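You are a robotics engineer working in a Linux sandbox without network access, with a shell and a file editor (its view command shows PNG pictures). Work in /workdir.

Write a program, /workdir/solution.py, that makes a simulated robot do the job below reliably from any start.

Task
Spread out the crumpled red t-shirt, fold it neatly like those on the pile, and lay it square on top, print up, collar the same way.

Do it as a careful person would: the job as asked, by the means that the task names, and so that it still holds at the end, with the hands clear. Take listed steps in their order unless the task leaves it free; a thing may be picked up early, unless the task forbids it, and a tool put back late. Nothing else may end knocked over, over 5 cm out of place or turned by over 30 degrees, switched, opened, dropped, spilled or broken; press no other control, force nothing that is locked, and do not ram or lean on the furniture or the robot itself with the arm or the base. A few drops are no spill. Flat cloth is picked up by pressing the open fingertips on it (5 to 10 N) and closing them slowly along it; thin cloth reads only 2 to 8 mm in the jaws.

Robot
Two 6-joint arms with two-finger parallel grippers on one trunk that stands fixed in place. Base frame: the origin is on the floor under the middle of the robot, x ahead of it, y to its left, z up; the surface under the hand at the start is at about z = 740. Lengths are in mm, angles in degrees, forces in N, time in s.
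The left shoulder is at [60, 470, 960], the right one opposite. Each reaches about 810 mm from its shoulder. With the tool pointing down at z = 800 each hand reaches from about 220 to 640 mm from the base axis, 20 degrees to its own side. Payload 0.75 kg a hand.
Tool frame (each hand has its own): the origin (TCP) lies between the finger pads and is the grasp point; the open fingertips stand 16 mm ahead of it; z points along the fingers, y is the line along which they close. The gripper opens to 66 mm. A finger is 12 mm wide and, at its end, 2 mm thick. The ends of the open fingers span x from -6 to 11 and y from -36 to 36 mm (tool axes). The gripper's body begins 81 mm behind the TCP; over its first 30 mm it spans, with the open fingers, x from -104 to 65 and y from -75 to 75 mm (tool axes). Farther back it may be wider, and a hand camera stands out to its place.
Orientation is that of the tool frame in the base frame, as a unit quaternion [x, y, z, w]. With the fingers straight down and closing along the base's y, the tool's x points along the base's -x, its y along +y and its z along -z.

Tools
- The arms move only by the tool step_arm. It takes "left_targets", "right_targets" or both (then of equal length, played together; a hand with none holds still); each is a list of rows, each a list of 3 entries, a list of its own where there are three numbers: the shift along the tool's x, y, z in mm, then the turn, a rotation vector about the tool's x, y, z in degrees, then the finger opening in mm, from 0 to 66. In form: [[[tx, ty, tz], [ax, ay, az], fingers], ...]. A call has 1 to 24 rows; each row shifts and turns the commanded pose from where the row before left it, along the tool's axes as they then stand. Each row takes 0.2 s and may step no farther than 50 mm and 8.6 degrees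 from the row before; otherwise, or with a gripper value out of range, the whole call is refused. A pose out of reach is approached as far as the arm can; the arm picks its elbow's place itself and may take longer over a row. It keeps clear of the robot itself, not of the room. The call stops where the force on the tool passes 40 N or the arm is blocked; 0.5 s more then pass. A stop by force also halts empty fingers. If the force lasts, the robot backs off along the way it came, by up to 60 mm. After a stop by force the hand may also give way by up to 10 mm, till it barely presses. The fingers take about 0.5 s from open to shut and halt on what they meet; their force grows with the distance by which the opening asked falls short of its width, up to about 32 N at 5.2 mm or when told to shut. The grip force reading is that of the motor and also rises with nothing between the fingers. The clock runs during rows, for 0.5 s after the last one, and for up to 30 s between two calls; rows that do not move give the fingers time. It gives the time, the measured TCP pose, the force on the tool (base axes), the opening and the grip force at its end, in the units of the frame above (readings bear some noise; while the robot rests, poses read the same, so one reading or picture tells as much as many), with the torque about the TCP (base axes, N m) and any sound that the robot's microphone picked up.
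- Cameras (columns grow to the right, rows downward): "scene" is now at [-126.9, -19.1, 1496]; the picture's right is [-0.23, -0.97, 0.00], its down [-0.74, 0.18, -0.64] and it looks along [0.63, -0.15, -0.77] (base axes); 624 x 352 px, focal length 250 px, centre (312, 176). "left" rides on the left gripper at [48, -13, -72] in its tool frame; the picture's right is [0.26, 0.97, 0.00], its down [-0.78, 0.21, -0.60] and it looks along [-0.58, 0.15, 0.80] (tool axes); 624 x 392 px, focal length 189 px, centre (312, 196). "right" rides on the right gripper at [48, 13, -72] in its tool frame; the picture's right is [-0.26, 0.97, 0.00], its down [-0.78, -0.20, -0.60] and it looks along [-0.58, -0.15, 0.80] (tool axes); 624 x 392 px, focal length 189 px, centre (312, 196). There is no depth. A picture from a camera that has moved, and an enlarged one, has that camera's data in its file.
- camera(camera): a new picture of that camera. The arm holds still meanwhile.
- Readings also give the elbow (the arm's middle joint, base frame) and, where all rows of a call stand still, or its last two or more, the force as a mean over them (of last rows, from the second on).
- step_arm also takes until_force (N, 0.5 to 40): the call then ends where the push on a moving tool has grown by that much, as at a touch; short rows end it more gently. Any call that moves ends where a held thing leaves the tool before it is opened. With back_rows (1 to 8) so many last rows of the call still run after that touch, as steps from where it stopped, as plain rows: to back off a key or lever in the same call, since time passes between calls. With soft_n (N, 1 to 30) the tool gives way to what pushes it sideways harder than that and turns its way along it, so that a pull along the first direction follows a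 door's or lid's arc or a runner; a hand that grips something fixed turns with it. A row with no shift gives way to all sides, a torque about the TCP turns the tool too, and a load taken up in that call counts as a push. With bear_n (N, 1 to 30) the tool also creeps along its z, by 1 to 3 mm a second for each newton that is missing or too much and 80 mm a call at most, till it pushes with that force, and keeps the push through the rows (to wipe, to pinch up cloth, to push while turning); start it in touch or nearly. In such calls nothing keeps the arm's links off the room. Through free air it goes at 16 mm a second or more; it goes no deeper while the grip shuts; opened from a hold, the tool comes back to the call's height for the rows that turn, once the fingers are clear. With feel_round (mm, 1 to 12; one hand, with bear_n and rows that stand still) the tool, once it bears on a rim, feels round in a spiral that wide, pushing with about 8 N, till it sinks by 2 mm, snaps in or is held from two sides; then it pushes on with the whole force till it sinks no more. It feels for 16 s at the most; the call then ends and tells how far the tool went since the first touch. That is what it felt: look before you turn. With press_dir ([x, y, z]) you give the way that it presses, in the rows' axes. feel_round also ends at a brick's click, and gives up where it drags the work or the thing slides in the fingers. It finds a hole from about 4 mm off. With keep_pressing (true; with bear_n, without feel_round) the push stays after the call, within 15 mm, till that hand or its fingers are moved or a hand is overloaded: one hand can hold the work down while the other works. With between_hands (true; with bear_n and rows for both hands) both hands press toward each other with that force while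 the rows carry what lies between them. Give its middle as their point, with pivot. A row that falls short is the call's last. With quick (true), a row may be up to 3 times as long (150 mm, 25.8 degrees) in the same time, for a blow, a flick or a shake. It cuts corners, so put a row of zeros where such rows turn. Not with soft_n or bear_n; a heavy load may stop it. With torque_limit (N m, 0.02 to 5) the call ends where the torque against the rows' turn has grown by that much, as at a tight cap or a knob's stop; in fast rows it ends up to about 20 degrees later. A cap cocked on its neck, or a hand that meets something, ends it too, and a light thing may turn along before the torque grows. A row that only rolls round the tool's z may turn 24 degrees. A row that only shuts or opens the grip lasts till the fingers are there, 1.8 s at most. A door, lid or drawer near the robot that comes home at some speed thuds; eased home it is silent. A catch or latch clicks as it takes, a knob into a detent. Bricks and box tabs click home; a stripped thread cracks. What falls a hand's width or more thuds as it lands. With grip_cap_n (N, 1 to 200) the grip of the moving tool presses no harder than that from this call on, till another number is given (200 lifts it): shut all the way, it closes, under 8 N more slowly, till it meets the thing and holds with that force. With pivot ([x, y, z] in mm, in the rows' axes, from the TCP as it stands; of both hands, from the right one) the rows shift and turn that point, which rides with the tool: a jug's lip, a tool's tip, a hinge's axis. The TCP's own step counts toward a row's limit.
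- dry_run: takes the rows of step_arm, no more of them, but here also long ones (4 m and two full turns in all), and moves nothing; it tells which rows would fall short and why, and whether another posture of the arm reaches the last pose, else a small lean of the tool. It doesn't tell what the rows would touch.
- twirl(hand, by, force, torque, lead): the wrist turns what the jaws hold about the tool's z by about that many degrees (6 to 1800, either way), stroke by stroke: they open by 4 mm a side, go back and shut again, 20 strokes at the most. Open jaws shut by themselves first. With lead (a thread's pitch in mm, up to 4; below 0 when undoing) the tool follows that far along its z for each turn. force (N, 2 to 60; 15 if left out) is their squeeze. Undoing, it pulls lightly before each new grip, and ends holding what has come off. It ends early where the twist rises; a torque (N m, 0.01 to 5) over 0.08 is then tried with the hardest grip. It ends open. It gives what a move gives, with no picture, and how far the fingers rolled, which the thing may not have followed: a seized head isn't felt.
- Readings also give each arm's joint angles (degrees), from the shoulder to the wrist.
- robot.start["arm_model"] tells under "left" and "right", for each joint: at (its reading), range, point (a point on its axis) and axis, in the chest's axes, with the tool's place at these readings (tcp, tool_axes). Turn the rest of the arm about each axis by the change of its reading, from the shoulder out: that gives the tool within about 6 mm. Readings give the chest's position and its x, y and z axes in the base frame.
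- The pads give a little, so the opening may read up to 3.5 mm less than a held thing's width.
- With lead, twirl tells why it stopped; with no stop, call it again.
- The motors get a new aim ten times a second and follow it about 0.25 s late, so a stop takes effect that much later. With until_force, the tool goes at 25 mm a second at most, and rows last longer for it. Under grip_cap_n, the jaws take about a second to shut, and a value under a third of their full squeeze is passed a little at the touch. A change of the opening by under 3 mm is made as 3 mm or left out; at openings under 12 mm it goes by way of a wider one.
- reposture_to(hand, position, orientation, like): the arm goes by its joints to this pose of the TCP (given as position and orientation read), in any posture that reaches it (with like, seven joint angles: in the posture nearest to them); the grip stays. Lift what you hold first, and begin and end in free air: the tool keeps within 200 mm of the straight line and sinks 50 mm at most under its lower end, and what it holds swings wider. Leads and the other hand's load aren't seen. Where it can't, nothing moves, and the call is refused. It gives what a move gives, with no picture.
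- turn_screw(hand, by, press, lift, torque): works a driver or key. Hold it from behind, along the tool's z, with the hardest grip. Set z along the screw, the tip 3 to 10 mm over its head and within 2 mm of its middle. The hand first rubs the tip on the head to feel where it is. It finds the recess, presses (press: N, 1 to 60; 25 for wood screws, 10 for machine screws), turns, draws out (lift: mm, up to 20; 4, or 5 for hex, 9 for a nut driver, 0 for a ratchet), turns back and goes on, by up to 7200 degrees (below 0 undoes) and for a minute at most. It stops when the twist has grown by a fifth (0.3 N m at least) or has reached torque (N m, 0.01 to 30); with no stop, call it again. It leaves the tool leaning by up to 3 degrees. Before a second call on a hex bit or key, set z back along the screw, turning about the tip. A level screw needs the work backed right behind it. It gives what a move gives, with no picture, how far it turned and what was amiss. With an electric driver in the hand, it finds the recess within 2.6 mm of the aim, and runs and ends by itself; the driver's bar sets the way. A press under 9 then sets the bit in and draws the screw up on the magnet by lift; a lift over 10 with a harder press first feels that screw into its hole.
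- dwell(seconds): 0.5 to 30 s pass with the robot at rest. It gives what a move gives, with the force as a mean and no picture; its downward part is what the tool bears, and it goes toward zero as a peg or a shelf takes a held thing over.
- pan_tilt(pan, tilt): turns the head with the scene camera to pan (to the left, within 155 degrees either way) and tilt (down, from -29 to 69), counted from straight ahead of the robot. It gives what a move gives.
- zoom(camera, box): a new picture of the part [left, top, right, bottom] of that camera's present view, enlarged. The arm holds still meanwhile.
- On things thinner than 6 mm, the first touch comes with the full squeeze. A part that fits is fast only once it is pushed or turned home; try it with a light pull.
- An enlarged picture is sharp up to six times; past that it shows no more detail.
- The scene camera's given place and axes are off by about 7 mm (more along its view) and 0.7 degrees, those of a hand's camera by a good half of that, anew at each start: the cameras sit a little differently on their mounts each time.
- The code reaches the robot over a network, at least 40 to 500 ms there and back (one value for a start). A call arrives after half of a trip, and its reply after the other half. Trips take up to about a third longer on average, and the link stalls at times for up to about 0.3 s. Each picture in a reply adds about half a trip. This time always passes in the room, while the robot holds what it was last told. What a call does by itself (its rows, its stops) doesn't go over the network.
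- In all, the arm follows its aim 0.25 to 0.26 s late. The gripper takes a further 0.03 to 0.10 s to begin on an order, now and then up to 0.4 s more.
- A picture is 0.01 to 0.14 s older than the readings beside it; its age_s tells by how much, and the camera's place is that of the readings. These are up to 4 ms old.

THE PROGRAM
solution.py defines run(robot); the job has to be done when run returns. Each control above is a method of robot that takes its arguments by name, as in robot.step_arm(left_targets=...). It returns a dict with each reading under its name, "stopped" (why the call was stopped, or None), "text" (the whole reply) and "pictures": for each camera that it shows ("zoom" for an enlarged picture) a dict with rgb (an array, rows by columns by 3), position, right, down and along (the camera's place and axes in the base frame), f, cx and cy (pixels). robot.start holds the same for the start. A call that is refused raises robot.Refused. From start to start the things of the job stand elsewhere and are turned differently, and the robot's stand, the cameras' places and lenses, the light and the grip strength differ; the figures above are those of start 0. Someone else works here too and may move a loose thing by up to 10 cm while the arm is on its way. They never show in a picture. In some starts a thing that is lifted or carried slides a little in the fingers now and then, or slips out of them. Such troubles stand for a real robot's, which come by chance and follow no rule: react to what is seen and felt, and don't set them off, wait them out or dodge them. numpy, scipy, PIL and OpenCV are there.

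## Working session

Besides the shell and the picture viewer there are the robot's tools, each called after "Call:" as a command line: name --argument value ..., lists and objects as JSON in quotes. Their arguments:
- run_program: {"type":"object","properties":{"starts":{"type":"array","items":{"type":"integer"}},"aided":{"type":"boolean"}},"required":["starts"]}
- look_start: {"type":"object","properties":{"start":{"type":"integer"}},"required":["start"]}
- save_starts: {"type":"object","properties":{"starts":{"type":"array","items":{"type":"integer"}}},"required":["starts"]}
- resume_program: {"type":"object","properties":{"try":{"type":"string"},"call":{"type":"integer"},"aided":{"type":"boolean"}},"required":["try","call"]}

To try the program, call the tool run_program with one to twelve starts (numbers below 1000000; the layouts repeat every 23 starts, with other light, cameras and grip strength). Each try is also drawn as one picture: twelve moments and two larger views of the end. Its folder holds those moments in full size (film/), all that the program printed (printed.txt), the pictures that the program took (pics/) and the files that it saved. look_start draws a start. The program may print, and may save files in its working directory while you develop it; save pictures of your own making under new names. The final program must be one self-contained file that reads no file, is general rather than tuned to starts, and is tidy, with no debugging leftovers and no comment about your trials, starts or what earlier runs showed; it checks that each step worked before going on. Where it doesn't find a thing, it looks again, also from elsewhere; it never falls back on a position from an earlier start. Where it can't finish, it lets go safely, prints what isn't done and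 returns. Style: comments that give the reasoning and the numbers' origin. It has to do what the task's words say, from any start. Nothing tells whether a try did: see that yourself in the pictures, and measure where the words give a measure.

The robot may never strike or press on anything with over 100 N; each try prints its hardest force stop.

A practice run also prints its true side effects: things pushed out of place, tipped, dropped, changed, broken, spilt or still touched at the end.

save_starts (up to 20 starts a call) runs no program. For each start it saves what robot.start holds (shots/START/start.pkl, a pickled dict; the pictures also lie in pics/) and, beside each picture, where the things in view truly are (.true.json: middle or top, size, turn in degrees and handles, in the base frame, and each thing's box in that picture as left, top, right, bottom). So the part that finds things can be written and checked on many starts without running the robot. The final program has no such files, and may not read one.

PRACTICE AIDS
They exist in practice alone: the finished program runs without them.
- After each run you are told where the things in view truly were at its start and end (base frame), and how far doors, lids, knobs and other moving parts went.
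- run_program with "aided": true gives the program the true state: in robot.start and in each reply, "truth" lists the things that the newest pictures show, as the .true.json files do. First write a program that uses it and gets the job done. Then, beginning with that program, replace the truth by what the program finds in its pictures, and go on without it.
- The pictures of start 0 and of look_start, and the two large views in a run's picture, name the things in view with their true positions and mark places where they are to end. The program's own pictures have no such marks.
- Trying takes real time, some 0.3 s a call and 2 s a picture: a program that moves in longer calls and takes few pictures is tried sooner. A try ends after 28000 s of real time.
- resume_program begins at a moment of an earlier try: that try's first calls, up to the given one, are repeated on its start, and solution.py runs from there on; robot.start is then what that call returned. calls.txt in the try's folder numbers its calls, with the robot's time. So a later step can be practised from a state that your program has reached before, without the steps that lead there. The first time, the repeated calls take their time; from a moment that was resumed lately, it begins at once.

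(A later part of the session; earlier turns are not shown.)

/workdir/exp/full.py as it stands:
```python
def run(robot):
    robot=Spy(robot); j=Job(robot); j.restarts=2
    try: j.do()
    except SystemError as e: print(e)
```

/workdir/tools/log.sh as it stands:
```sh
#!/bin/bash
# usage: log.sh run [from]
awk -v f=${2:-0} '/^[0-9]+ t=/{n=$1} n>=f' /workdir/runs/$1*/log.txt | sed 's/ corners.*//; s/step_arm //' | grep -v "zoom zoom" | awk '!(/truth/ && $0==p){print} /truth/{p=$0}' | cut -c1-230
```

View /workdir/view/a.png

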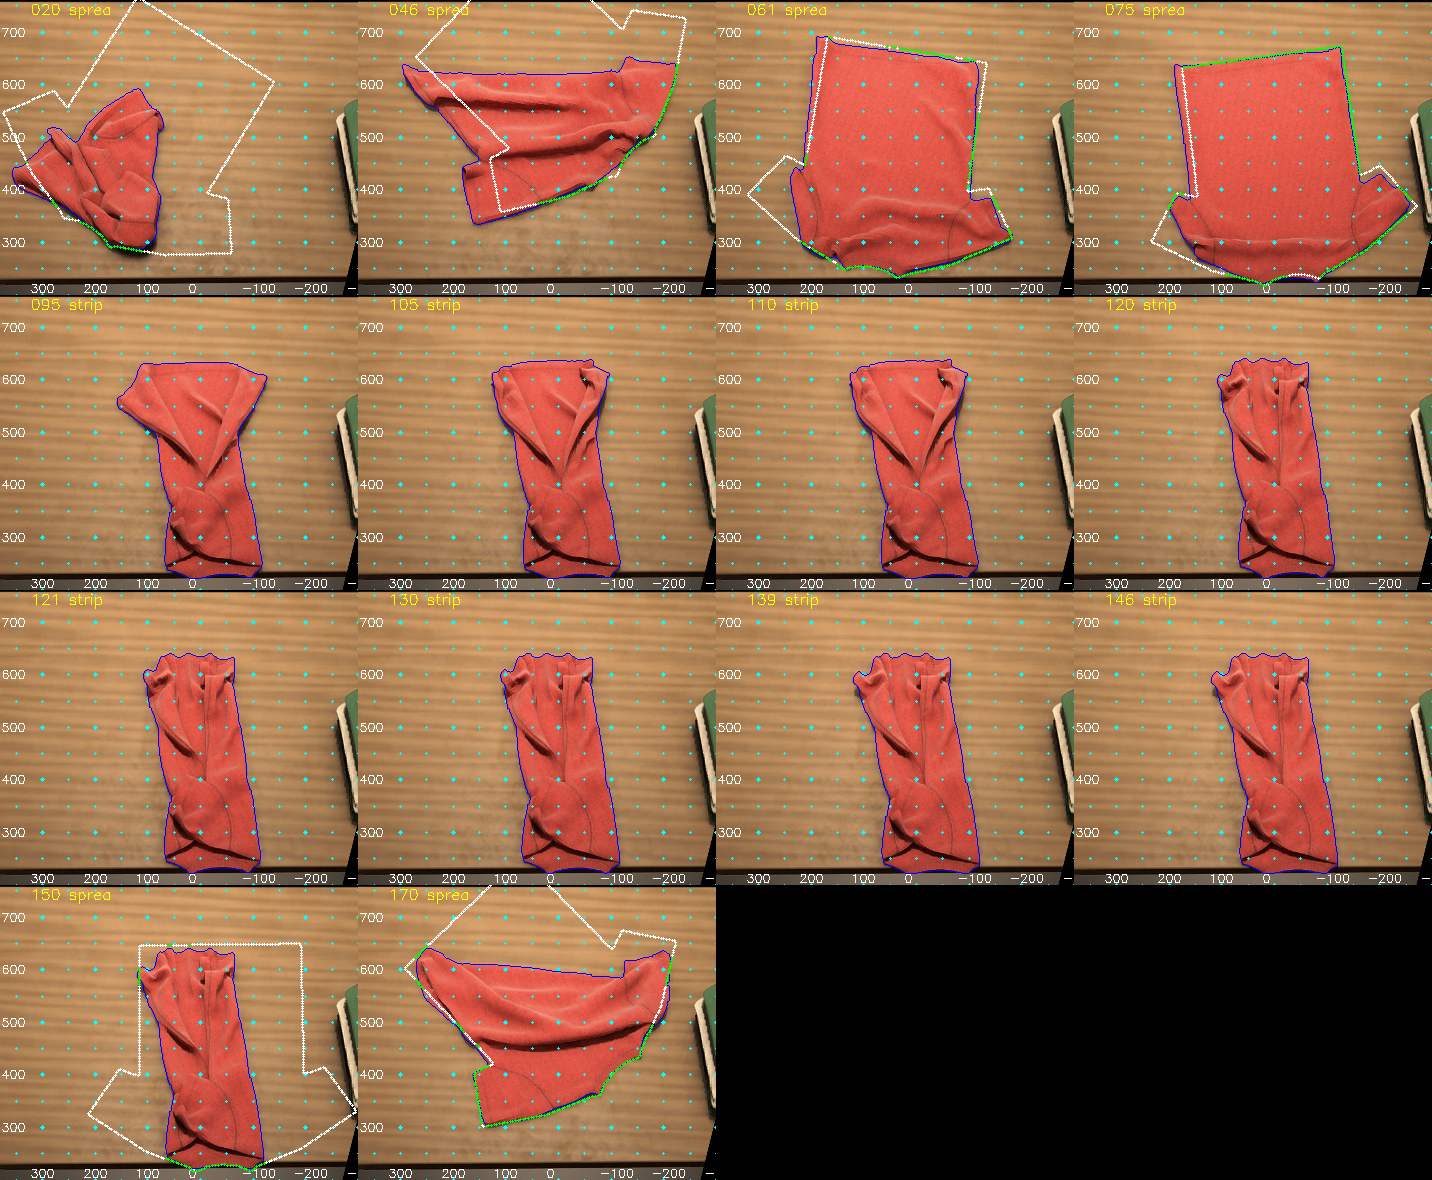

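```bash
cd /workdir && tools/log.sh 038_start4 42 | grep -v "step_aside\|widths" | awk '/truth/{t=$0; next} /^[0-9]+ t=/{if(t!="" && ($0 ~ /pinch<|let_go/)) print t; t=""} {print}' | cut -c1-160 | sed -n 1,75p
```

```text
42 t=63.4 real=14 press_and_shut<pinch | l [402, -2, 743] F[3, -5, 12] gap 3.5/8 | r [618, -205, 745] F[1, 0, 10] gap 2.9/33
43 t=66.6 real=33 carry<lay_by_shoulders | l [445, 145, 1147] F[0, 0, -6] gap 2.9/7 | r [454, -153, 1146] F[0, 0, -7] gap 2.6/33
45 t=71.8 real=56 carry<lay_by_shoulders | l [295, 153, 757] F[5, -5, 0] gap 2.6/6 | r [304, -151, 761] F[4, 4, 3] gap 2.3/33
     truth [[669, 183, 759], [613, -106, 742], [302, -166, 754], [370, 168, 741]] neck [253, 85, 742] open 0.86 top 767.0
47 t=72.9 real=11 let_go<lay_by_shoulders | l [294, 153, 757] F[4, -4, 0] gap 29.6/0 | r [303, -151, 760] F[2, 2, 2] gap 30.4/0
spread [666.  18.] 171 yoke 0.62 neck 0.95 area 0.94 print 0.0
line [663.  36.] 173.6 u -177.0 255.0 v 428.0 wide 314.0
     truth [[668, 184, 759], [613, -106, 742], [296, -171, 746], [370, 168, 741]] neck [249, 82, 742] open 0.88 top 763.0
50 t=80.9 real=5 pinch<lay_by_shoulders | l [325, 210, 793] F[2, -1, 4] gap 39.7/0 | r [288, -66, 794] F[1, 2, 4] gap 40.3/0
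52 t=82.2 real=4 press_and_shut<pinch | l [321, 209, 745] F[2, -1, 9] gap 39.7/0 | r [284, -68, 745] F[1, 2, 9] gap 40.3/0
53 t=83.5 real=32 press_and_shut<pinch | l [322, 208, 745] F[0, 1, 14] gap 6.4/13 | r [283, -67, 743] F[2, 3, 10] gap 3.5/11
54 t=86.2 real=32 carry<lay_by_shoulders | l [441, 154, 1164] F[-9, 10, -11] gap 4.3/33 | r [445, -152, 1165] F[-10, -9, -11] gap 3.2/11
56 t=91.4 real=45 carry<lay_by_shoulders | l [296, 151, 761] F[4, -5, 1] gap 3.8/33 | r [303, -152, 759] F[5, 6, 0] gap 3.2/10
     truth [[626, 182, 753], [651, -119, 742], [355, -242, 741], [330, 127, 741]] neck [249, -14, 744] open 0.89 top 772.0
58 t=92.5 real=7 let_go<lay_by_shoulders | l [294, 150, 762] F[0, 0, 1] gap 29.6/0 | r [302, -152, 759] F[3, 2, 1] gap 29.9/0
spread [653.  24.] -172 yoke 0.53 neck 0.72 area 0.99 print 0.0
line [651.  34.] -171.8 u -205.0 248.0 v 439.0 wide 319.0
line [651.  34.] -171.9 u -204.0 248.0 v 439.0 wide 320.0
     truth [[622, 183, 753], [651, -119, 742], [355, -243, 741], [329, 122, 741]] neck [230, -22, 742] open 0.92 top 769.0
62 t=99.4 real=2 pinch<fold_sleeves | l [365, 181, 793] F[2, -1, 3] gap 39.7/0 | r [377, -234, 797] F[2, 1, 4] gap 40.0/0
64 t=100.7 real=3 press_and_shut<pinch | l [365, 180, 744] F[2, -2, 7] gap 39.4/0 | r [374, -233, 744] F[1, 3, 11] gap 40.3/0
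65 t=101.9 real=7 press_and_shut<pinch | l [365, 177, 744] F[0, -2, 9] gap 3.5/10 | r [374, -233, 744] F[-2, 3, 14] gap 2.3/33
66 t=104.7 real=15 carry<turn_over | l [365, 12, 780] F[-9, 13, 2] gap 3.5/10
fold at -96.70641833452831 226.50000000000014 more 29.412836669056617
68 t=105.8 real=14 carry<fold_sleeves | l [366, -17, 759] F[-10, 18, 2] gap 3.5/10
69 t=107.3 real=17 wipe_off<fold_sleeves | l [372, -61, 796] F[-11, 18, 2] gap 24.4/0
71 t=113.9 real=27 carry<turn_over | r [317, 11, 790] F[-6, -13, 2] gap 2.3/33
fold at -82.4999999999999 90.5000000000001 more 2.0
73 t=115.0 real=10 carry<fold_sleeves | r [315, 17, 775] F[0, 0, 3] gap 2.3/33
74 t=116.5 real=11 wipe_off<fold_sleeves | r [309, 53, 803] F[-6, -14, -2] gap 24.1/0
strip [627.  32.] -170.3 length 420.0 top 98.0 all 152.0
hem left 137.43846667634887 56.19922600686171
hem right 151.60130602240866 50.90679761806096
     truth [[552, 154, 750], [588, -123, 742], [294, 34, 792], [340, 33, 777]] neck [227, -38, 742] open 0.49 top 792.0
77 t=123.2 real=3 pinch<tuck_hem | l [552, 146, 795] F[4, -2, 3] gap 30.4/0 | r [606, -114, 795] F[5, 2, 3] gap 30.2/0
79 t=124.5 real=3 press_and_shut<pinch | l [549, 143, 743] F[6, -3, 9] gap 30.4/0 | r [604, -113, 743] F[5, 2, 6] gap 30.2/0
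80 t=126.2 real=13 press_and_shut<pinch | l [549, 140, 743] F[-7, 4, 10] gap 3.2/5 | r [604, -107, 743] F[-6, -3, 13] gap 1.7/33
81 t=128.4 real=19 carry<turn_over | l [570, 85, 758] F[0, 8, 4] gap 2.9/4 | r [604, -44, 760] F[2, -9, 3] gap 1.2/33
82 t=130.0 real=15 wipe_off<tuck_hem | l [574, 83, 757] F[10, 9, -5] gap 23.8/0 | r [607, -47, 759] F[3, -19, -5] gap 24.4/0
SETBACK tuck_hem a move ended early: out of reach
     truth [[579, 93, 755], [599, -70, 755], [297, 36, 792], [343, 33, 776]] neck [227, -38, 742] open 0.47 top 792.0
83 t=131.3 real=13 let_go<set_down | l [577, 83, 760] F[21, 2, -5] gap 29.9/0 | r [607, -46, 764] F[9, -14, -4] gap 30.2/0
strip [631.  26.] -172.2 length 421.0 top 92.0 all 118.0
hem left 104.03583615877392 20.635632953603448
hem right 117.52306353300555 39.06533635241068
     truth [[574, 123, 762], [599, -69, 755], [297, 36, 792], [343, 33, 776]] neck [227, -38, 742] open 0.47 top 792.0
86 t=138.6 real=4 pinch<tuck_hem | l [567, 65, 830] F[4, -2, 3] gap 29.9/0 | r [584, -39, 824] F[-11, -7, 3] gap 30.2/0
SETBACK tuck_hem a move ended early: out of reach
87 t=139.4 real=1 let_go<set_down | l [567, 64, 829] F[3, -2, 3] gap 29.9/0 | r [584, -38, 824] F[-11, -7, 2] gap 30.2/0
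strip [630.  30.] -171.4 length 422.0 top 93.0 all 121.0
hem left 100.49210064870785 19.31811548837922
hem right 120.80758729282573 40.635904233459236
90 t=147.0 real=3 pinch<tuck_hem | l [572, 97, 779] F[-9, 7, 2] gap 29.9/0 | r [608, -81, 784] F[-16, -8, 3] gap 30.2/0
92 t=148.1 real=4 press_and_shut<pinch | l [576, 93, 748] F[-16, 10, 10] gap 29.9/0 | r [612, -78, 756] F[-14, -8, 13] gap 30.2/0
93 t=149.3 real=10 press_and_shut<pinch | l [578, 91, 746] F[-6, 4, 8] gap 3.5/8 | r [611, -77, 753] F[-8, -4, 9] gap 1.7/33
94 t=151.1 real=18 carry<turn_over | l [576, 64, 749] F[-17, 12, 5] gap 3.5/9 | r [605, -26, 760] F[4, 1, 3] gap 1.4/33
95 t=153.1 real=17 wipe_off<tuck_hem | l [571, 67, 757] F[14, -10, -5] gap 24.4/0 | r [597, -31, 765] F[16, 10, -7] gap 23.5/0
strip [636.  26.] -172.2 length 426.0 top 93.0 all 93.0
hem left 87.29677631592898 36.05144619628783
hem right 88.00810658942598 23.877784892481706
strip [636.  27.] -172.0 length 426.0 top 93.0 all 93.0
demand the sides are not folded in neatly True
     truth [[570, 106, 761], [598, -20, 762], [305, 40, 792], [350, 32, 776]] neck [230, -34, 742] open 0.43 top 792.0
99 t=161.3 real=3 pinch<fold_in_half | l [248, 55, 782] F[-1, 1, 4] gap 35.4/0 | r [253, -98, 785] F[0, -1, 3] gap 34.5/0
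101 t=162.4 real=5 press_and_shut<pinch | l [248, 55, 756] F[-2, 3, 4] gap 35.4/0 | r [252, -98, 749] F[1, -6, 15] gap 35.1/1
    !! None ["left hand out of reach, approached as far as the arm can: row 2 (row 2: the arm would meet the robot's body; short by 14.0 mm and 0.0 degrees)"]
SETBACK fold_in_half a move ended early: out of reach
     truth [[570, 106, 761], [598, -20, 762], [305, 41, 791], [350, 32, 776]] neck [230, -34, 742] open 0.43 top 791.0
102 t=163.5 real=13 let_go<set_down | l [249, 55, 755] F[-3, 5, 3] gap 30.4/0 | r [250, -99, 748] F[-2, -10, 22] gap 30.2/4
    !! stopped in row 1 (right hand): the held thing left the tool; the commanded pose is now the measured one ['stopped in row 1 (right hand): the held thing l
     truth [[570, 107, 761], [598, -20, 762], [301, 40, 790], [348, 30, 776]] neck [229, -34, 742] open 0.43 top 790.0
104 t=165.7 real=2 let_go<set_down | l [245, 60, 768] F[0, -1, 0] gap 30.4/0 | r [247, -104, 761] F[-1, 0, 0] gap 29.0/0
strip [635.  27.] -171.8 length 427.0 top 96.0 all 96.0
demand the sides are not folded in neatly True
     truth [[570, 107, 761], [598, -20, 762], [302, 40, 790], [348, 30, 776]] neck [229, -34, 742] open 0.43 top 790.0
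```

```bash
cd /workdir && tools/log.sh 038_start4 96 | grep -v "truth\|step_aside\|widths" | cut -c1-160 | sed -n 1,22p; tools/log.sh 038_start14 100 | grep -v "step_aside\|widths" | cut -c1-160 | sed -n 1,44p
```

```text
strip [636.  26.] -172.2 length 426.0 top 93.0 all 93.0
hem left 87.29677631592898 36.05144619628783
hem right 88.00810658942598 23.877784892481706
strip [636.  27.] -172.0 length 426.0 top 93.0 all 93.0
demand the sides are not folded in neatly True
99 t=161.3 real=3 pinch<fold_in_half | l [248, 55, 782] F[-1, 1, 4] gap 35.4/0 | r [253, -98, 785] F[0, -1, 3] gap 34.5/0
101 t=162.4 real=5 press_and_shut<pinch | l [248, 55, 756] F[-2, 3, 4] gap 35.4/0 | r [252, -98, 749] F[1, -6, 15] gap 35.1/1
    !! None ["left hand out of reach, approached as far as the arm can: row 2 (row 2: the arm would meet the robot's body; short by 14.0 mm and 0.0 degrees)"]
SETBACK fold_in_half a move ended early: out of reach
102 t=163.5 real=13 let_go<set_down | l [249, 55, 755] F[-3, 5, 3] gap 30.4/0 | r [250, -99, 748] F[-2, -10, 22] gap 30.2/4
    !! stopped in row 1 (right hand): the held thing left the tool; the commanded pose is now the measured one ['stopped in row 1 (right hand): the held thing l
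104 t=165.7 real=2 let_go<set_down | l [245, 60, 768] F[0, -1, 0] gap 30.4/0 | r [247, -104, 761] F[-1, 0, 0] gap 29.0/0
strip [635.  27.] -171.8 length 427.0 top 96.0 all 96.0
demand the sides are not folded in neatly True
107 t=174.6 real=4 pinch<fold_in_half | l [251, 51, 792] F[-1, 1, 4] gap 35.4/0 | r [252, -103, 793] F[2, 2, 3] gap 34.8/0
109 t=175.7 real=4 press_and_shut<pinch | l [251, 51, 761] F[2, -2, 4] gap 35.4/0 | r [251, -104, 749] F[0, -8, 23] gap 35.7/3
    !! None ["left hand out of reach, approached as far as the arm can: row 2 (row 2: the arm would meet the robot's body; short by 17.0 mm and 0.0 degrees)"]
SETBACK fold_in_half a move ended early: out of reach
110 t=176.6 real=6 let_go<set_down | l [250, 51, 761] F[1, 0, 3] gap 30.4/0 | r [249, -105, 748] F[-1, -11, 28] gap 31.0/4
    !! stopped in row 2 (right hand): the held thing left the tool; the commanded pose is now the measured one ['stopped in row 2 (right hand): the held thing l
112 t=178.9 real=1 let_go<set_down | l [246, 61, 801] F[-1, 1, 0] gap 30.4/0 | r [246, -110, 795] F[-1, 0, 0] gap 29.6/0
strip [632.  30.] -170.5 length 428.0 top 96.0 all 97.0
100 t=177.3 real=18 wipe_off<tuck_hem | l [646, 27, 764] F[-2, 4, -4] gap 24.5/0 | r [607, -54, 768] F[18, 10, -6] gap 23.6/0
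     truth [[681, -6, 758], [620, -69, 767], [328, 64, 762], [403, -2, 753]] neck [290, 92, 742] open 0.47 top 778.0
     truth [[681, -9, 758], [620, -70, 767], [328, 64, 762], [403, -2, 753]] neck [290, 92, 742] open 0.47 top 778.0
strip [686. -21.] 166.8 length 433.0 top 89.0 all 96.0
hem left 88.89806472396158 72.11977664404408
hem right 93.98955837435345 72.46229299207457
strip [685. -21.] 166.7 length 432.0 top 89.0 all 96.0
demand the sides are not folded in neatly True
104 t=186.2 real=4 pinch<fold_in_half | l [328, 133, 794] F[-1, 1, 3] gap 35.4/0 | r [271, 8, 791] F[0, -2, 2] gap 34.7/0
106 t=188.6 real=16 press_and_shut<pinch | l [325, 133, 747] F[-2, 5, 20] gap 35.5/4 | r [272, 10, 744] F[0, 4, 4] gap 34.7/0
     truth [[681, -9, 758], [620, -71, 766], [328, 65, 762], [403, -2, 753]] neck [289, 92, 742] open 0.48 top 775.0
107 t=190.1 real=17 press_and_shut<pinch | l [325, 133, 747] F[1, 0, 5] gap 34.9/2 | r [272, 11, 744] F[0, 3, 1] gap 34.7/0
    !! stopped in row 1 (left hand): the held thing left the tool; the commanded pose is now the measured one ['stopped in row 1 (left hand): the held thing lef
     truth [[681, -9, 758], [620, -70, 766], [328, 65, 762], [403, -2, 753]] neck [289, 92, 742] open 0.48 top 775.0
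SETBACK fold_in_half a move ended early: stopped in row 1 (left hand): the held thing left the tool; the commanded pose is now the measured one
108 t=191.7 real=17 let_go<set_down | l [325, 133, 747] F[1, 0, 1] gap 30.3/0 | r [272, 11, 744] F[-2, -2, 2] gap 29.8/0
     truth [[681, -9, 758], [619, -71, 766], [327, 65, 762], [402, -2, 753]] neck [289, 93, 742] open 0.48 top 775.0
     truth [[681, -9, 758], [619, -71, 766], [326, 64, 762], [402, -2, 753]] neck [288, 92, 742] open 0.48 top 775.0
strip [685. -21.] 166.7 length 434.0 top 89.0 all 96.0
demand the sides are not folded in neatly True
111 t=201.4 real=5 pinch<fold_in_half | l [329, 136, 794] F[2, -1, 2] gap 35.4/0 | r [270, 5, 794] F[2, 3, 4] gap 34.7/0
113 t=203.6 real=8 press_and_shut<pinch | l [328, 136, 747] F[-4, 5, 18] gap 35.9/3 | r [269, 7, 744] F[1, -2, 7] gap 34.7/0
     truth [[681, -9, 758], [619, -71, 766], [326, 64, 762], [402, -2, 753]] neck [289, 93, 742] open 0.48 top 775.0
114 t=204.9 real=14 press_and_shut<pinch | l [331, 135, 746] F[-3, 2, 13] gap 3.4/14 | r [270, 8, 744] F[-3, -8, 14] gap 2.6/26
     truth [[674, -12, 758], [612, -79, 757], [314, 65, 762], [391, 3, 753]] neck [287, 92, 749] open 0.48 top 774.0
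115 t=206.4 real=17 carry<fold_in_half | l [252, 146, 856] F[5, -7, -4] gap 2.6/26 | r [194, 24, 845] F[0, -1, -5] gap 2.4/26
     truth [[560, 8, 758], [497, -58, 756], [236, 74, 842], [286, 29, 774]] neck [213, 102, 854] open 0.44 top 870.0
     truth [[560, 8, 758], [498, -58, 757], [236, 75, 843], [287, 29, 775]] neck [212, 102, 854] open 0.44 top 870.0
length 413.5 back 79.94694585341972 hem [566.26135267  -4.44839201] end [591.07806412 -10.31190912]
117 t=208.0 real=17 carry<steer | l [331, 125, 865] F[-6, 6, -1] gap 2.6/26 | r [277, -6, 861] F[-1, -1, -6] gap 2.4/26
     truth [[560, 8, 758], [498, -58, 757], [354, -17, 782], [296, 27, 769]] neck [298, 74, 871] open 0.36 top 880.0
118 t=209.5 real=13 carry<steer | l [453, 97, 867] F[-9, 6, 0] gap 2.6/26 | r [397, -33, 884] F[-8, -10, -1] gap 2.4/26
     truth [[560, 8, 758], [498, -59, 756], [412, -44, 779], [381, 2, 782]] neck [419, 48, 876] open 0.29 top 890.0
119 t=211.0 real=15 carry<steer | l [555, 70, 862] F[-16, 10, -1] gap 2.6/26 | r [498, -62, 861] F[-10, -10, 0] gap 2.4/26
     truth [[561, 8, 758], [498, -60, 757], [472, -71, 772], [472, -16, 773]] neck [528, 15, 868] open 0.24 top 877.0
     truth [[561, 8, 758], [498, -60, 757], [472, -71, 772], [472, -16, 773]] neck [529, 15, 868] open 0.24 top 877.0
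rolled 66 -220.99999999999994
121 t=212.4 real=9 carry<steer | l [587, 66, 824] F[-19, 11, 1] gap 2.6/26 | r [528, -67, 824] F[-11, -9, 1] gap 2.2/26
     truth [[561, 9, 758], [498, -61, 757], [482, -74, 761], [486, -15, 765]] neck [564, 8, 834] open 0.24 top 838.0
     truth [[561, 9, 758], [498, -61, 757], [482, -74, 761], [486, -15, 765]] neck [565, 8, 834] open 0.24 top 839.0
rolled 34 -214.99999999999997
123 t=213.8 real=18 carry<steer | l [609, 57, 796] F[4, -3, 3] gap 2.6/26 | r [550, -73, 790] F[-11, -9, 2] gap 2.2/26
     truth [[567, 6, 755], [500, -62, 753], [486, -75, 758], [497, -15, 765]] neck [588, -2, 804] open 0.26 top 811.0
     truth [[567, 6, 755], [501, -62, 753], [486, -75, 758], [497, -15, 765]] neck [589, -3, 804] open 0.26 top 810.0
```

```bash
cd /workdir && cat build.sh final.sh && wc -l src/*.py exp/full.py && cat src/a_doc.py src/a_motion.py
```

```text
#!/bin/bash
cd /workdir; cat src/[a-c]_*.py src/dev_log.py exp/$1.py > solution.py; python -m py_compile solution.py
#!/bin/bash
cd /workdir; cat src/[a-c]_*.py | grep -v '#DEV$' > solution.py; python -m py_compile solution.py
   13 src/a_doc.py
  212 src/a_motion.py
  278 src/b_vision.py
  594 src/c_job.py
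   46 src/dev_log.py
    4 exp/full.py
 1147 total
"""Spread out the red t-shirt, fold it like those on the pile and lay it square on top.

1. The heap is hung from a corner and from the end that then trails, and laid out by this diagonal.
   That leaves neck and shoulders flat.
2. Hung from its shoulders, the shirt is laid out print down, with its collar toward the robot.
3. The sleeves are folded in and take the sides with them; the sides are drawn further in at the hem.
4. The shoulders are brought over the hem, which turns the print up and the collar away from the robot.
5. The packet keeps its shape only when carried by both sides, and the left hand does not reach the pile.
   So the pile is slid nearer, gets the packet, and is slid back to its place.

Every step begins with a look that checks the step before. Lengths are in mm and angles in degrees,
in the robot's base frame.
"""
from collections import namedtuple
from contextlib import suppress

import cv2
import numpy as np
from scipy import ndimage, optimize
from scipy.spatial.transform import Rotation as Rot

LEFT, RIGHT = 'left', 'right'
HANDS = (LEFT, RIGHT)
SIDE = {LEFT: 1, RIGHT: -1}          # sign of y on each hand's own side
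OTHER = {LEFT: RIGHT, RIGHT: LEFT}
SHOULDER = {hand: np.array([60., 470 * SIDE[hand], 960]) for hand in HANDS}
TABLE = 740.
TIP = np.array([3., 0, 15])          # middle of the fingertips, in the tool frame
DOWN = Rot.from_quat([0, 1, 0, 0])   # fingers down, closing along the base's y


class Setback(Exception):
    """A step did not work out; it is tried again from what is then seen."""


class Spoilt(Setback):
    """The shirt does not lie as this step needs it, and has to be spread out anew."""


def vec(*parts):
    return np.hstack(parts).astype(float)


def unit(v):
    return v / np.linalg.norm(v)


def direction(degrees):
    return np.array([np.cos(np.radians(degrees)), np.sin(np.radians(degrees))])


def bearing(v):
    return np.degrees(np.arctan2(v[1], v[0]))


def wrap(degrees, period=360):
    return (degrees + period / 2) % period - period / 2


# ---------------------------------------------------------------- the arms

def radial(hand, point):
    """Heading from the hand's shoulder to a point."""
    return bearing(np.asarray(point)[:2] - SHOULDER[hand][:2])


def attitude(yaw, lean=0, toward=None):
    """Fingers down and closing across the heading yaw, then leant so that they point toward a heading."""
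    axis = vec(direction((yaw if toward is None else toward) - 90), 0)
    return Rot.from_rotvec(axis * np.radians(lean)) * Rot.from_euler('z', yaw, degrees=True) * DOWN


def lean_of(rot):
    return np.degrees(np.arccos(np.clip(-rot.apply([0, 0, 1])[2], -1, 1)))


def steepest(tip):
    """The lean at which the gripper's body (65 mm to the side, 97 mm behind the tips) is 15 mm over the table."""
    return np.interp(tip[2] - TABLE, [0, 30, 70, 300], [46, 55, 66, 82])


def spare_reach(hand, tip, rot):
    """Reach left over at a pose, in mm.

    From the arm model: upper arm 306, forearm 300, wrist to TCP 200. The shoulder stops with the
    elbow 302 out and 46 up, so below that only the forearm reaches on.
    """
    wrist = tip - rot.apply(TIP + [0, 0, 200]) - SHOULDER[hand]
    out = np.hypot(wrist[0], wrist[1])
    if wrist[2] > 90:
        return 603 - np.hypot(out, wrist[2])
    return 300 - np.hypot(max(out - 302, 0), wrist[2] - 46)


Goal = namedtuple('Goal', 'tip rot gap', defaults=(None, None, None))   # None: as before


def in_air(hand, tip, yaw=None, gap=None, lean=0, toward=None):
    """A goal that leans outward just as far as the reach asks; leaning in the arm's plane spares the wrist."""
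    tip = vec(tip)
    out = radial(hand, tip)
    leans = np.arange(min(lean, steepest(tip)), steepest(tip) + 1, 2)
    rots = [attitude(out if yaw is None else yaw, each, out if toward is None else toward) for each in leans]
    spare = np.array([spare_reach(hand, tip, rot) for rot in rots])
    best = np.argmax(np.minimum(spare, 20))
    if spare[best] < 8:      # beyond reach: stop short in x, which keeps the hands' distance in y
        return in_air(hand, tip - [4, 0, 0], yaw, gap, lean, toward) if tip[0] > 250 else Goal(tip, rots[best], gap)
    return Goal(tip, rots[best], gap)


def within_reach(hand, goal, bias):
    """The goal, leant outward by as little as keeps the wrist in reach; if that won't do, drawn in as well."""
    out, read = radial(hand, goal.tip), goal.tip - bias
    rots = [attitude(0, more, out) * DOWN.inv() * goal.rot for more in range(0, 40, 2)]
    rots = rots[:1] + [rot for rot in rots if lean_of(rot) <= steepest(goal.tip)]
    rot = max(rots, key=lambda each: min(spare_reach(hand, read, each), 7))
    return Goal(goal.tip - vec(direction(out), 0) * max(5 - spare_reach(hand, read, rot), 0), rot, goal.gap)


def on_table(hand, point, yaw=None, lean=0):
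    """A goal with both fingertips on a point of the table, as near the wished yaw as reach allows; else None."""
    tip, out = vec(point, TABLE), radial(hand, point)
    if tip[0] < 245:         # the gripper would meet the robot's own plate, which ends at x = 185
        return None
    yaw = out if yaw is None else out + wrap(yaw - out)
    for turned in np.linspace(yaw, out, 10):
        for leant in range(lean, 45, 2):
            # Both fingertips still press if the jaws tilt sideways by up to 5 degrees.
            skew = np.degrees(np.arcsin(min(5 / max(leant, 1), 1)))
            rot = attitude(turned, leant, turned + np.clip(out - turned, -skew, skew))
            if spare_reach(hand, tip, rot) > 8:
                return Goal(tip, rot)
    return None


class Arms:
    """Moves the fingertips along straight lines between goals given in the base frame."""

    def __init__(self, robot):
        self.robot = robot
        self.reading = robot.start
        self.bias = {hand: np.zeros(3) for hand in HANDS}
        self.asked = {}
        for hand in HANDS:
            gripping = self.reading[hand + '_grip_force'] > 2
            self.asked[hand] = Goal(self.tip(hand), self.rot(hand), 0 if gripping else min(self.gap(hand), 66))

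    def rot(self, hand):
        return Rot.from_quat(self.reading[hand + '_orientation'])

    def tip(self, hand):
        return vec(self.reading[hand + '_position']) + self.rot(hand).apply(TIP) + self.bias[hand]

    def yaw(self, hand):
        """The heading across which the fingers were last told to close."""
        return bearing(self.asked[hand].rot.apply([0, 1, 0])) - 90

    def correct(self, hand, by):
        """Note that the fingertips truly stand this much off from where they are read."""
        self.bias[hand] += by
        self.asked[hand] = self.asked[hand]._replace(tip=self.asked[hand].tip + by)

    def gap(self, hand):
        return self.reading[hand + '_finger_gap']

    def lag(self, hand):
        """How far the soft joints leave the fingertips from where they were sent."""
        return self.tip(hand) - self.asked[hand].tip

    def upward_force(self, hand):
        return self.reading[hand + '_contact_force'][2]

    def give(self, hand):
        """How far the arm yields to a newton from below: as a cantilever does, 1.4 mm at 650 from the shoulder."""
        return 1.4 * (np.linalg.norm((self.tip(hand) - SHOULDER[hand])[:2]) / 650) ** 3

    def has_shut(self, hand):
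        return self.reading[hand + '_grip_force'] > 4

    def holds(self, hand):
        """Empty jaws read 0; the shirt's two layers read 1 mm, and 2 when doubled."""
        return self.asked[hand].gap == 0 and self.gap(hand) > 0.45

    def move(self, *ways, step=45):
        """Pass through the ways, each a dict of hand: Goal, in rows of at most step mm and 7.5 degrees."""
        hands = [hand for hand in HANDS if any(hand in way for way in ways)]
        track = [{hand: self.asked[hand] for hand in hands}]
        for way in ways:
            begin = track[-1]
            end = {hand: Goal(*(old if new is None else new for new, old in zip(way.get(hand, Goal()), begin[hand])))
                   for hand in hands}
            end = {hand: within_reach(hand, end[hand], self.bias[hand]) for hand in hands}
            shift = {hand: end[hand].tip - begin[hand].tip for hand in hands}
            turn = {hand: (begin[hand].rot.inv() * end[hand].rot).as_rotvec() for hand in hands}
            count = int(np.ceil(max(max(np.linalg.norm(shift[hand]) / step,
                                        np.degrees(np.linalg.norm(turn[hand])) / 7.5, 1) for hand in hands)))
            for part in np.arange(1, count + 1) / count:
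                track.append({hand: Goal(begin[hand].tip + part * shift[hand],
                                         begin[hand].rot * Rot.from_rotvec(part * turn[hand]), end[hand].gap)
                              for hand in hands})
        for first in range(0, len(track) - 1, 24):
            self.play(track[first:first + 25])

    def play(self, track):
        """One call of step_arm from the first pose of the track to its last."""
        rows = {}
        for hand in track[0]:
            poses = [(goal.tip - goal.rot.apply(TIP), goal.rot, goal.gap) for goal in (each[hand] for each in track)]
            rows[hand + '_targets'] = [
                [rot0.inv().apply(place - place0).tolist(), (rot0.inv() * rot).as_rotvec(degrees=True).tolist(), float(gap)]
                for (place0, rot0, _), (place, rot, gap) in zip(poses, poses[1:])]
        self.reading = self.robot.step_arm(**rows)
        self.asked.update(track[-1])
        strayed = any(np.linalg.norm(self.lag(hand)) > 50 for hand in track[0])
        if self.reading['stopped'] or 'out of reach' in self.reading['text'] or strayed:
            # The call ended early for both hands, so later rows start from where they stand.
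            for hand in track[0]:
                nearest = min(track[1:], key=lambda each: np.linalg.norm(each[hand].tip - self.tip(hand)))
                self.asked[hand] = Goal(self.tip(hand), self.rot(hand), nearest[hand].gap)
            raise Setback('a move ended early: %s' % (self.reading['stopped'] or 'out of reach'))

    @staticmethod
    def aside(hand):
        """Beside the work and out of the scene camera's way."""
        return Goal(vec(300, 470 * SIDE[hand], 980), attitude(0), 40)
```

```bash
cd /workdir && cat src/b_vision.py
```

```text
# ---------------------------------------------------------------- pictures

CELL = 2.                            # mm to a pixel of a plan view
CORNER = np.array([190., -560])      # base x, y of a plan view's first pixel
PLAN = CORNER + CELL * np.moveaxis(np.indices((300, 540)), 0, -1)   # base x, y of every pixel


class Picture:
    """A picture with its camera; fix turns the camera's axes by what calibration has found."""

    def __init__(self, data, fix=Rot.identity()):
        self.rgb = np.ascontiguousarray(data['rgb'])
        self.place = vec(data['position'])
        self.axes = fix.apply([data['right'], data['down'], data['along']])
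        self.focal, self.centre = data['f'], vec(data['cx'], data['cy'])

    def project(self, points):
        seen = (np.asarray(points, float) - self.place) @ self.axes.T
        return self.centre + self.focal * seen[..., :2] / seen[..., 2:]

    def ray(self, pixel):
        return unit(vec((pixel - self.centre) / self.focal, 1) @ self.axes)

    def sample(self, points):
        """The colours seen at a grid of points; black outside the picture."""
        pixels = (self.project(points) - 0.5).astype(np.float32)
        return cv2.remap(self.rgb, pixels[..., 0], pixels[..., 1], cv2.INTER_LINEAR)

    def plan(self, height):
        """The picture as seen from straight above, true for what lies at this height."""
        return self.sample(np.dstack([PLAN, np.full(PLAN.shape[:2], height)]))


def channels(rgb):
    return np.moveaxis(cv2.GaussianBlur(rgb.astype(np.float32), (0, 0), 0.7), -1, 0)


def is_red(rgb):
    """In any light the shirt's green lies a tenth of the way from its blue to its red, the wood's half way."""
    red, green, blue = channels(rgb)
    return (red > 30) & (green < 0.76 * red) & (green - blue < 0.29 * (red - blue))


def is_green(rgb):
    red, green, blue = channels(rgb)
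    return (green > 25) & (green > 1.05 * red) & (green > 1.12 * blue)


def disc(radius):
    return cv2.getStructuringElement(cv2.MORPH_ELLIPSE, (2 * radius + 1,) * 2)


def opened(mask, radius):
    return cv2.morphologyEx(mask.astype(np.uint8), cv2.MORPH_OPEN, disc(radius)) > 0


def closed(mask, radius):
    return cv2.morphologyEx(mask.astype(np.uint8), cv2.MORPH_CLOSE, disc(radius)) > 0


def largest(mask):
    labels, count = ndimage.label(mask)
    return labels == 1 + np.argmax(np.bincount(labels.ravel())[1:]) if count else mask


def area(mask):
    return mask.sum() * CELL ** 2


def at_points(plan, points):
    """A plan view's values at base x, y."""
    index = (np.asarray(points, float) - CORNER) / CELL
    return ndimage.map_coordinates(plan, np.moveaxis(np.atleast_2d(index), -1, 0), float, order=1, mode='nearest')


def outline(mask):
    """The outer boundary of a plan mask, in base x, y."""
    contours, _ = cv2.findContours(mask.astype(np.uint8), cv2.RETR_EXTERNAL, cv2.CHAIN_APPROX_NONE)
    return CORNER + CELL * max(contours, key=len)[:, 0, ::-1]


def shirt_in(rgb):
    """Masks of the shirt and of its green print; green that lies mostly outside the red's hull is something else."""
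    red = largest(opened(is_red(rgb), 1))
    printed, hull = np.zeros_like(red), np.zeros(red.shape, np.uint8)
    if red.any():
        cv2.fillConvexPoly(hull, cv2.convexHull(np.argwhere(red)[:, ::-1]), 1)
    labels, _ = ndimage.label(closed(is_green(rgb), 3) & ~red)
    for label in np.flatnonzero(np.bincount(labels.ravel())[1:] > 12) + 1:
        if hull[labels == label].mean() > 0.7:
            printed |= labels == label
    return ndimage.binary_fill_holes(closed(red | printed, 2)), printed


class Frame:
    """A place and heading on the table: v runs along the heading, u to the left of it."""

    def __init__(self, origin, heading):
        self.origin, self.heading = vec(origin), wrap(heading)
        self.axes = np.array([direction(heading + 90), direction(heading)])

    def place(self, u, v):
        return self.origin + np.stack(np.broadcast_arrays(u, v), -1) @ self.axes

    def local(self, points):
        return (points - self.origin) @ self.axes.T


# ---------------------------------------------------------------- the shirt

# Half of the flat shirt's outline, measured in plan views: u from the middle line, v from the hem.
HEM, ARMPIT, CUFF_LOW, CUFF_HIGH, SEAM = (153, 0), (156, 248), (195, 235), (255, 320), (148, 390)
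HALF = np.array([(0, 0), HEM, ARMPIT, CUFF_LOW, CUFF_HIGH, SEAM, (62, 424), (53, 432), (28, 421), (0, 418)], float)
PATTERN = np.vstack([HALF, HALF[-2:0:-1] * [-1, 1]])


def trace(polygon, spacing=5):
    """Evenly spaced points round a polygon that runs anticlockwise, and their outward normals."""
    points, normals = [], []
    for begin, end in zip(polygon, np.roll(polygon, -1, 0)):
        count = max(int(np.linalg.norm(end - begin) / spacing), 1)
        points += [begin + (end - begin) * (k + 0.5) / count for k in range(count)]
        normals += [unit(end - begin)[::-1] * [1, -1]] * count
    return np.array(points), np.array(normals)


FLAT_AREA = cv2.contourArea(PATTERN.astype(np.float32))
EDGE, NORMAL = trace(PATTERN)
YOKE = (EDGE[:, 1] > 255) | (abs(EDGE[:, 0]) > 200)    # sleeves, shoulders and neck
NECK = YOKE & (abs(EDGE[:, 0]) < 100)


class Sight:
    """The shirt as one picture shows it on the table."""

    def __init__(self, picture, height=TABLE + 4):
        self.picture = picture
        plan = picture.plan(height)
        self.mask, self.printed = shirt_in(plan)
        self.cut_off = (ndimage.binary_dilation(self.mask, iterations=2) & ~plan.any(2)).any()
        inside = self.mask.astype(np.uint8)
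        self.depth = CELL * (cv2.distanceTransform(inside, cv2.DIST_L2, 5)
                             - cv2.distanceTransform(1 - inside, cv2.DIST_L2, 5) + 0.5 - inside)

    def matches(self, frame):
        """For each point of the pattern's edge, whether there is cloth just inside it and none just outside."""
        inner, outer = (at_points(self.depth, frame.place(*(EDGE + by * NORMAL).T)) for by in (-6, 6))
        return (inner > 0) & (outer < 0)

    def edge(self, start, way):
        """The last point with cloth on a ray of up to 300 mm; its start if there is none."""
        points = start + np.arange(300)[:, None] * way
        return points[np.flatnonzero(vec(1, at_points(self.depth, points[1:])) > 0).max()]

    def sides(self, frame, vs):
        """The outline's left and right points, each as the median of those at these distances along a frame."""
        return np.array([np.median([self.edge(frame.place(0, v), sign * frame.axes[0]) for v in vs], 0) for sign in (1, -1)])

    def inward(self, point):
        """The way from a point toward the cloth around it."""
        around = PLAN[self.mask & (np.linalg.norm(PLAN - point, axis=2) < 30)]
        return unit(around.mean(0) - point + 1e-6) if len(around) else vec(0, 0)

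    def within(self, point, depth):
        """The nearest point that lies so deep inside the outline."""
        deep = PLAN[self.depth >= min(depth, self.depth.max())]
        return deep[np.argmin(np.linalg.norm(deep - point, axis=1))]

    def settle(self, frame, part, slop=2):
        """Shift and turn the pattern till this part of its edge lies on the outline; stray points count little."""
        middle = EDGE[part].mean(0)

        def moved(pose):
            return Frame(Frame(pose[:2], pose[2]).place(*-middle), pose[2])

        fit = optimize.least_squares(lambda pose: at_points(self.depth, moved(pose).place(*EDGE[part].T)),
                                     vec(frame.place(*middle), frame.heading), loss='cauchy', f_scale=slop,
                                     x_scale=[1, 1, 0.3], max_nfev=25)
        return moved(fit.x)

    def find_yoke(self):
        """The pattern's pose, heading toward the robot, that best explains the outline by neck, shoulders and sleeves."""
        coarse = cv2.resize(self.mask.astype(np.float32), None, fx=0.5, fy=0.5, interpolation=cv2.INTER_AREA)
        middle, reach = vec(0, 350), 70
        weights = np.interp(abs(EDGE[YOKE, 0]), (70, 150, 250), (3, 1.5, 0.5))      # sleeves seldom lie flat
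        guesses = []
        for heading in range(114, 247, 4):
            kernel = np.zeros((2 * reach + 1,) * 2, np.float32)
            for by, sign in ((-7, 1), (7, -1)):
                cells = Frame([0, 0], heading).place(*(EDGE + by * NORMAL - middle)[YOKE].T) / (2 * CELL)
                np.add.at(kernel, tuple(np.round(cells).astype(int).T + reach), sign * weights)
            score = cv2.filter2D(coarse, -1, kernel, borderType=cv2.BORDER_CONSTANT)
            best = np.array(np.unravel_index(score.argmax(), score.shape))
            guesses.append((score.max(), heading, CORNER + CELL * (2 * best + 0.5)))
        frames = [self.settle(Frame(Frame(place, heading).place(*-middle), heading), YOKE)
                  for _, heading, place in sorted(guesses, key=lambda guess: -guess[0])[:6]]
        return max(frames, key=lambda frame: self.matches(frame)[YOKE] @ weights)


# ---------------------------------------------------------------- folded shirts

PILE_TOP = TABLE + 62                # three folded shirts of about 21 mm
PILE_SIZE = vec(175, 215)            # of its top face, across and along; the rounded edges add 7 all round
NEAT_SIZE = PILE_SIZE + 14


def fit_box(mask, rough, straight=2):
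    """Frame and size of the rectangle that a folded shirt fills, with a heading near a rough one.

    The heading is taken from so many of its sides, in the order right, left, near.
    """
    edge = outline(mask)

    def sides(heading):
        """Per side, the offsets of the outline's points along its middle part."""
        local = Frame(edge.mean(0), heading).local(edge)
        part = 2 * (local - local.min(0)) / np.ptp(local, axis=0) - 1
        return [local[(abs(part[:, 1 - axis]) < 0.75) & (sign * part[:, axis] > 0.55), axis] for axis in (0, 1) for sign in (-1, 1)]

    def roughness(heading):
        return sum(abs(side - np.median(side)).mean() if len(side) else np.inf for side in sides(heading)[:straight])

    heading = min(rough + np.arange(-15, 15.1, 0.5), key=roughness)
    right, left, near, far = (np.median(side) if len(side) else 0 for side in sides(heading))
    low, high = vec(right, near), vec(left, far)
    return Frame(Frame(edge.mean(0), heading).place(*(low + high) / 2), heading), high - low


def sticks_out(mask, frame, size):
    """How far a mask passes the right, left and near side of a rectangle; at the far side stands the collar."""
    u, v = frame.local(outline(mask)).T
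    return max(abs(u).max() - size[0] / 2, -v.min() - size[1] / 2)


def find_pile(picture):
    """The frame at the middle of the pile's top shirt, heading for its collar; None if it is not in full view."""
    plan = picture.plan(PILE_TOP - 8)     # the outline seen is that of the rounded edge, a little under the top
    top = largest(opened(ndimage.binary_fill_holes(closed(largest(opened(is_green(plan), 2)), 1)), 6))
    if not 0.75 < area(top) / PILE_SIZE.prod() < 1.25:
        return None
    extent, angle = cv2.minAreaRect(outline(top).astype(np.float32))[1:]
    pile, size = fit_box(top, angle + (90 if extent[1] > extent[0] else 0))
    if abs(size - PILE_SIZE).max() > 22:
        return None
    # The print's pale dots and bow lie toward the fold, away from the collar.
    red = channels(plan)[0]
    pale = top & (red > 1.6 * np.median(red[top])) & (ndimage.distance_transform_edt(top) > 6)
    if pale.any() and pile.local(PLAN[pale])[:, 1].mean() > 0:
        return Frame(pile.origin, pile.heading + 180)
    return pile


# ---------------------------------------------------------------- the robot and the table in pictures

def find_fingertip(picture, empty, tip, rot):
    """The pixel of a shut gripper's tip, given the same view without it; None if it is not near where it is read."""
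    expected = picture.project(tip)
    along = unit(expected - picture.project(tip - rot.apply([0, 0, 30])))
    now, before = channels(picture.rgb), channels(empty.rgb)
    # The black fingers leave under half of the light that the table or the shirt gave; their shadow leaves more.
    nearby = np.hypot(*(np.indices(now.shape[1:]) - expected[::-1, None, None])) < 40
    finger = largest(nearby & (now[0] < 0.5 * before[0]))
    pixels = np.argwhere(finger)[:, ::-1] + 0.5
    if len(pixels) < 60:
        return None
    ahead = pixels @ along
    found = pixels[ahead > ahead.max() - 1.5].mean(0)
    return found if np.linalg.norm(found - expected) < 32 else None


def find_near_edge(sight):
    """The least x at which the table is seen: it ends there, or the robot's grey plate hides the rest."""
    red, _, blue = channels(sight.picture.plan(TABLE))
    free = (abs(PLAN[0, :, 1] - 60) < 230) & (sight.depth[:70].max(0) < -20)
    warmth = np.median((red - blue)[:70, free], axis=1)
    return PLAN[np.flatnonzero(vec(0, warmth) < 0.55 * np.median(warmth[50:])).max(), 0, 0]
```

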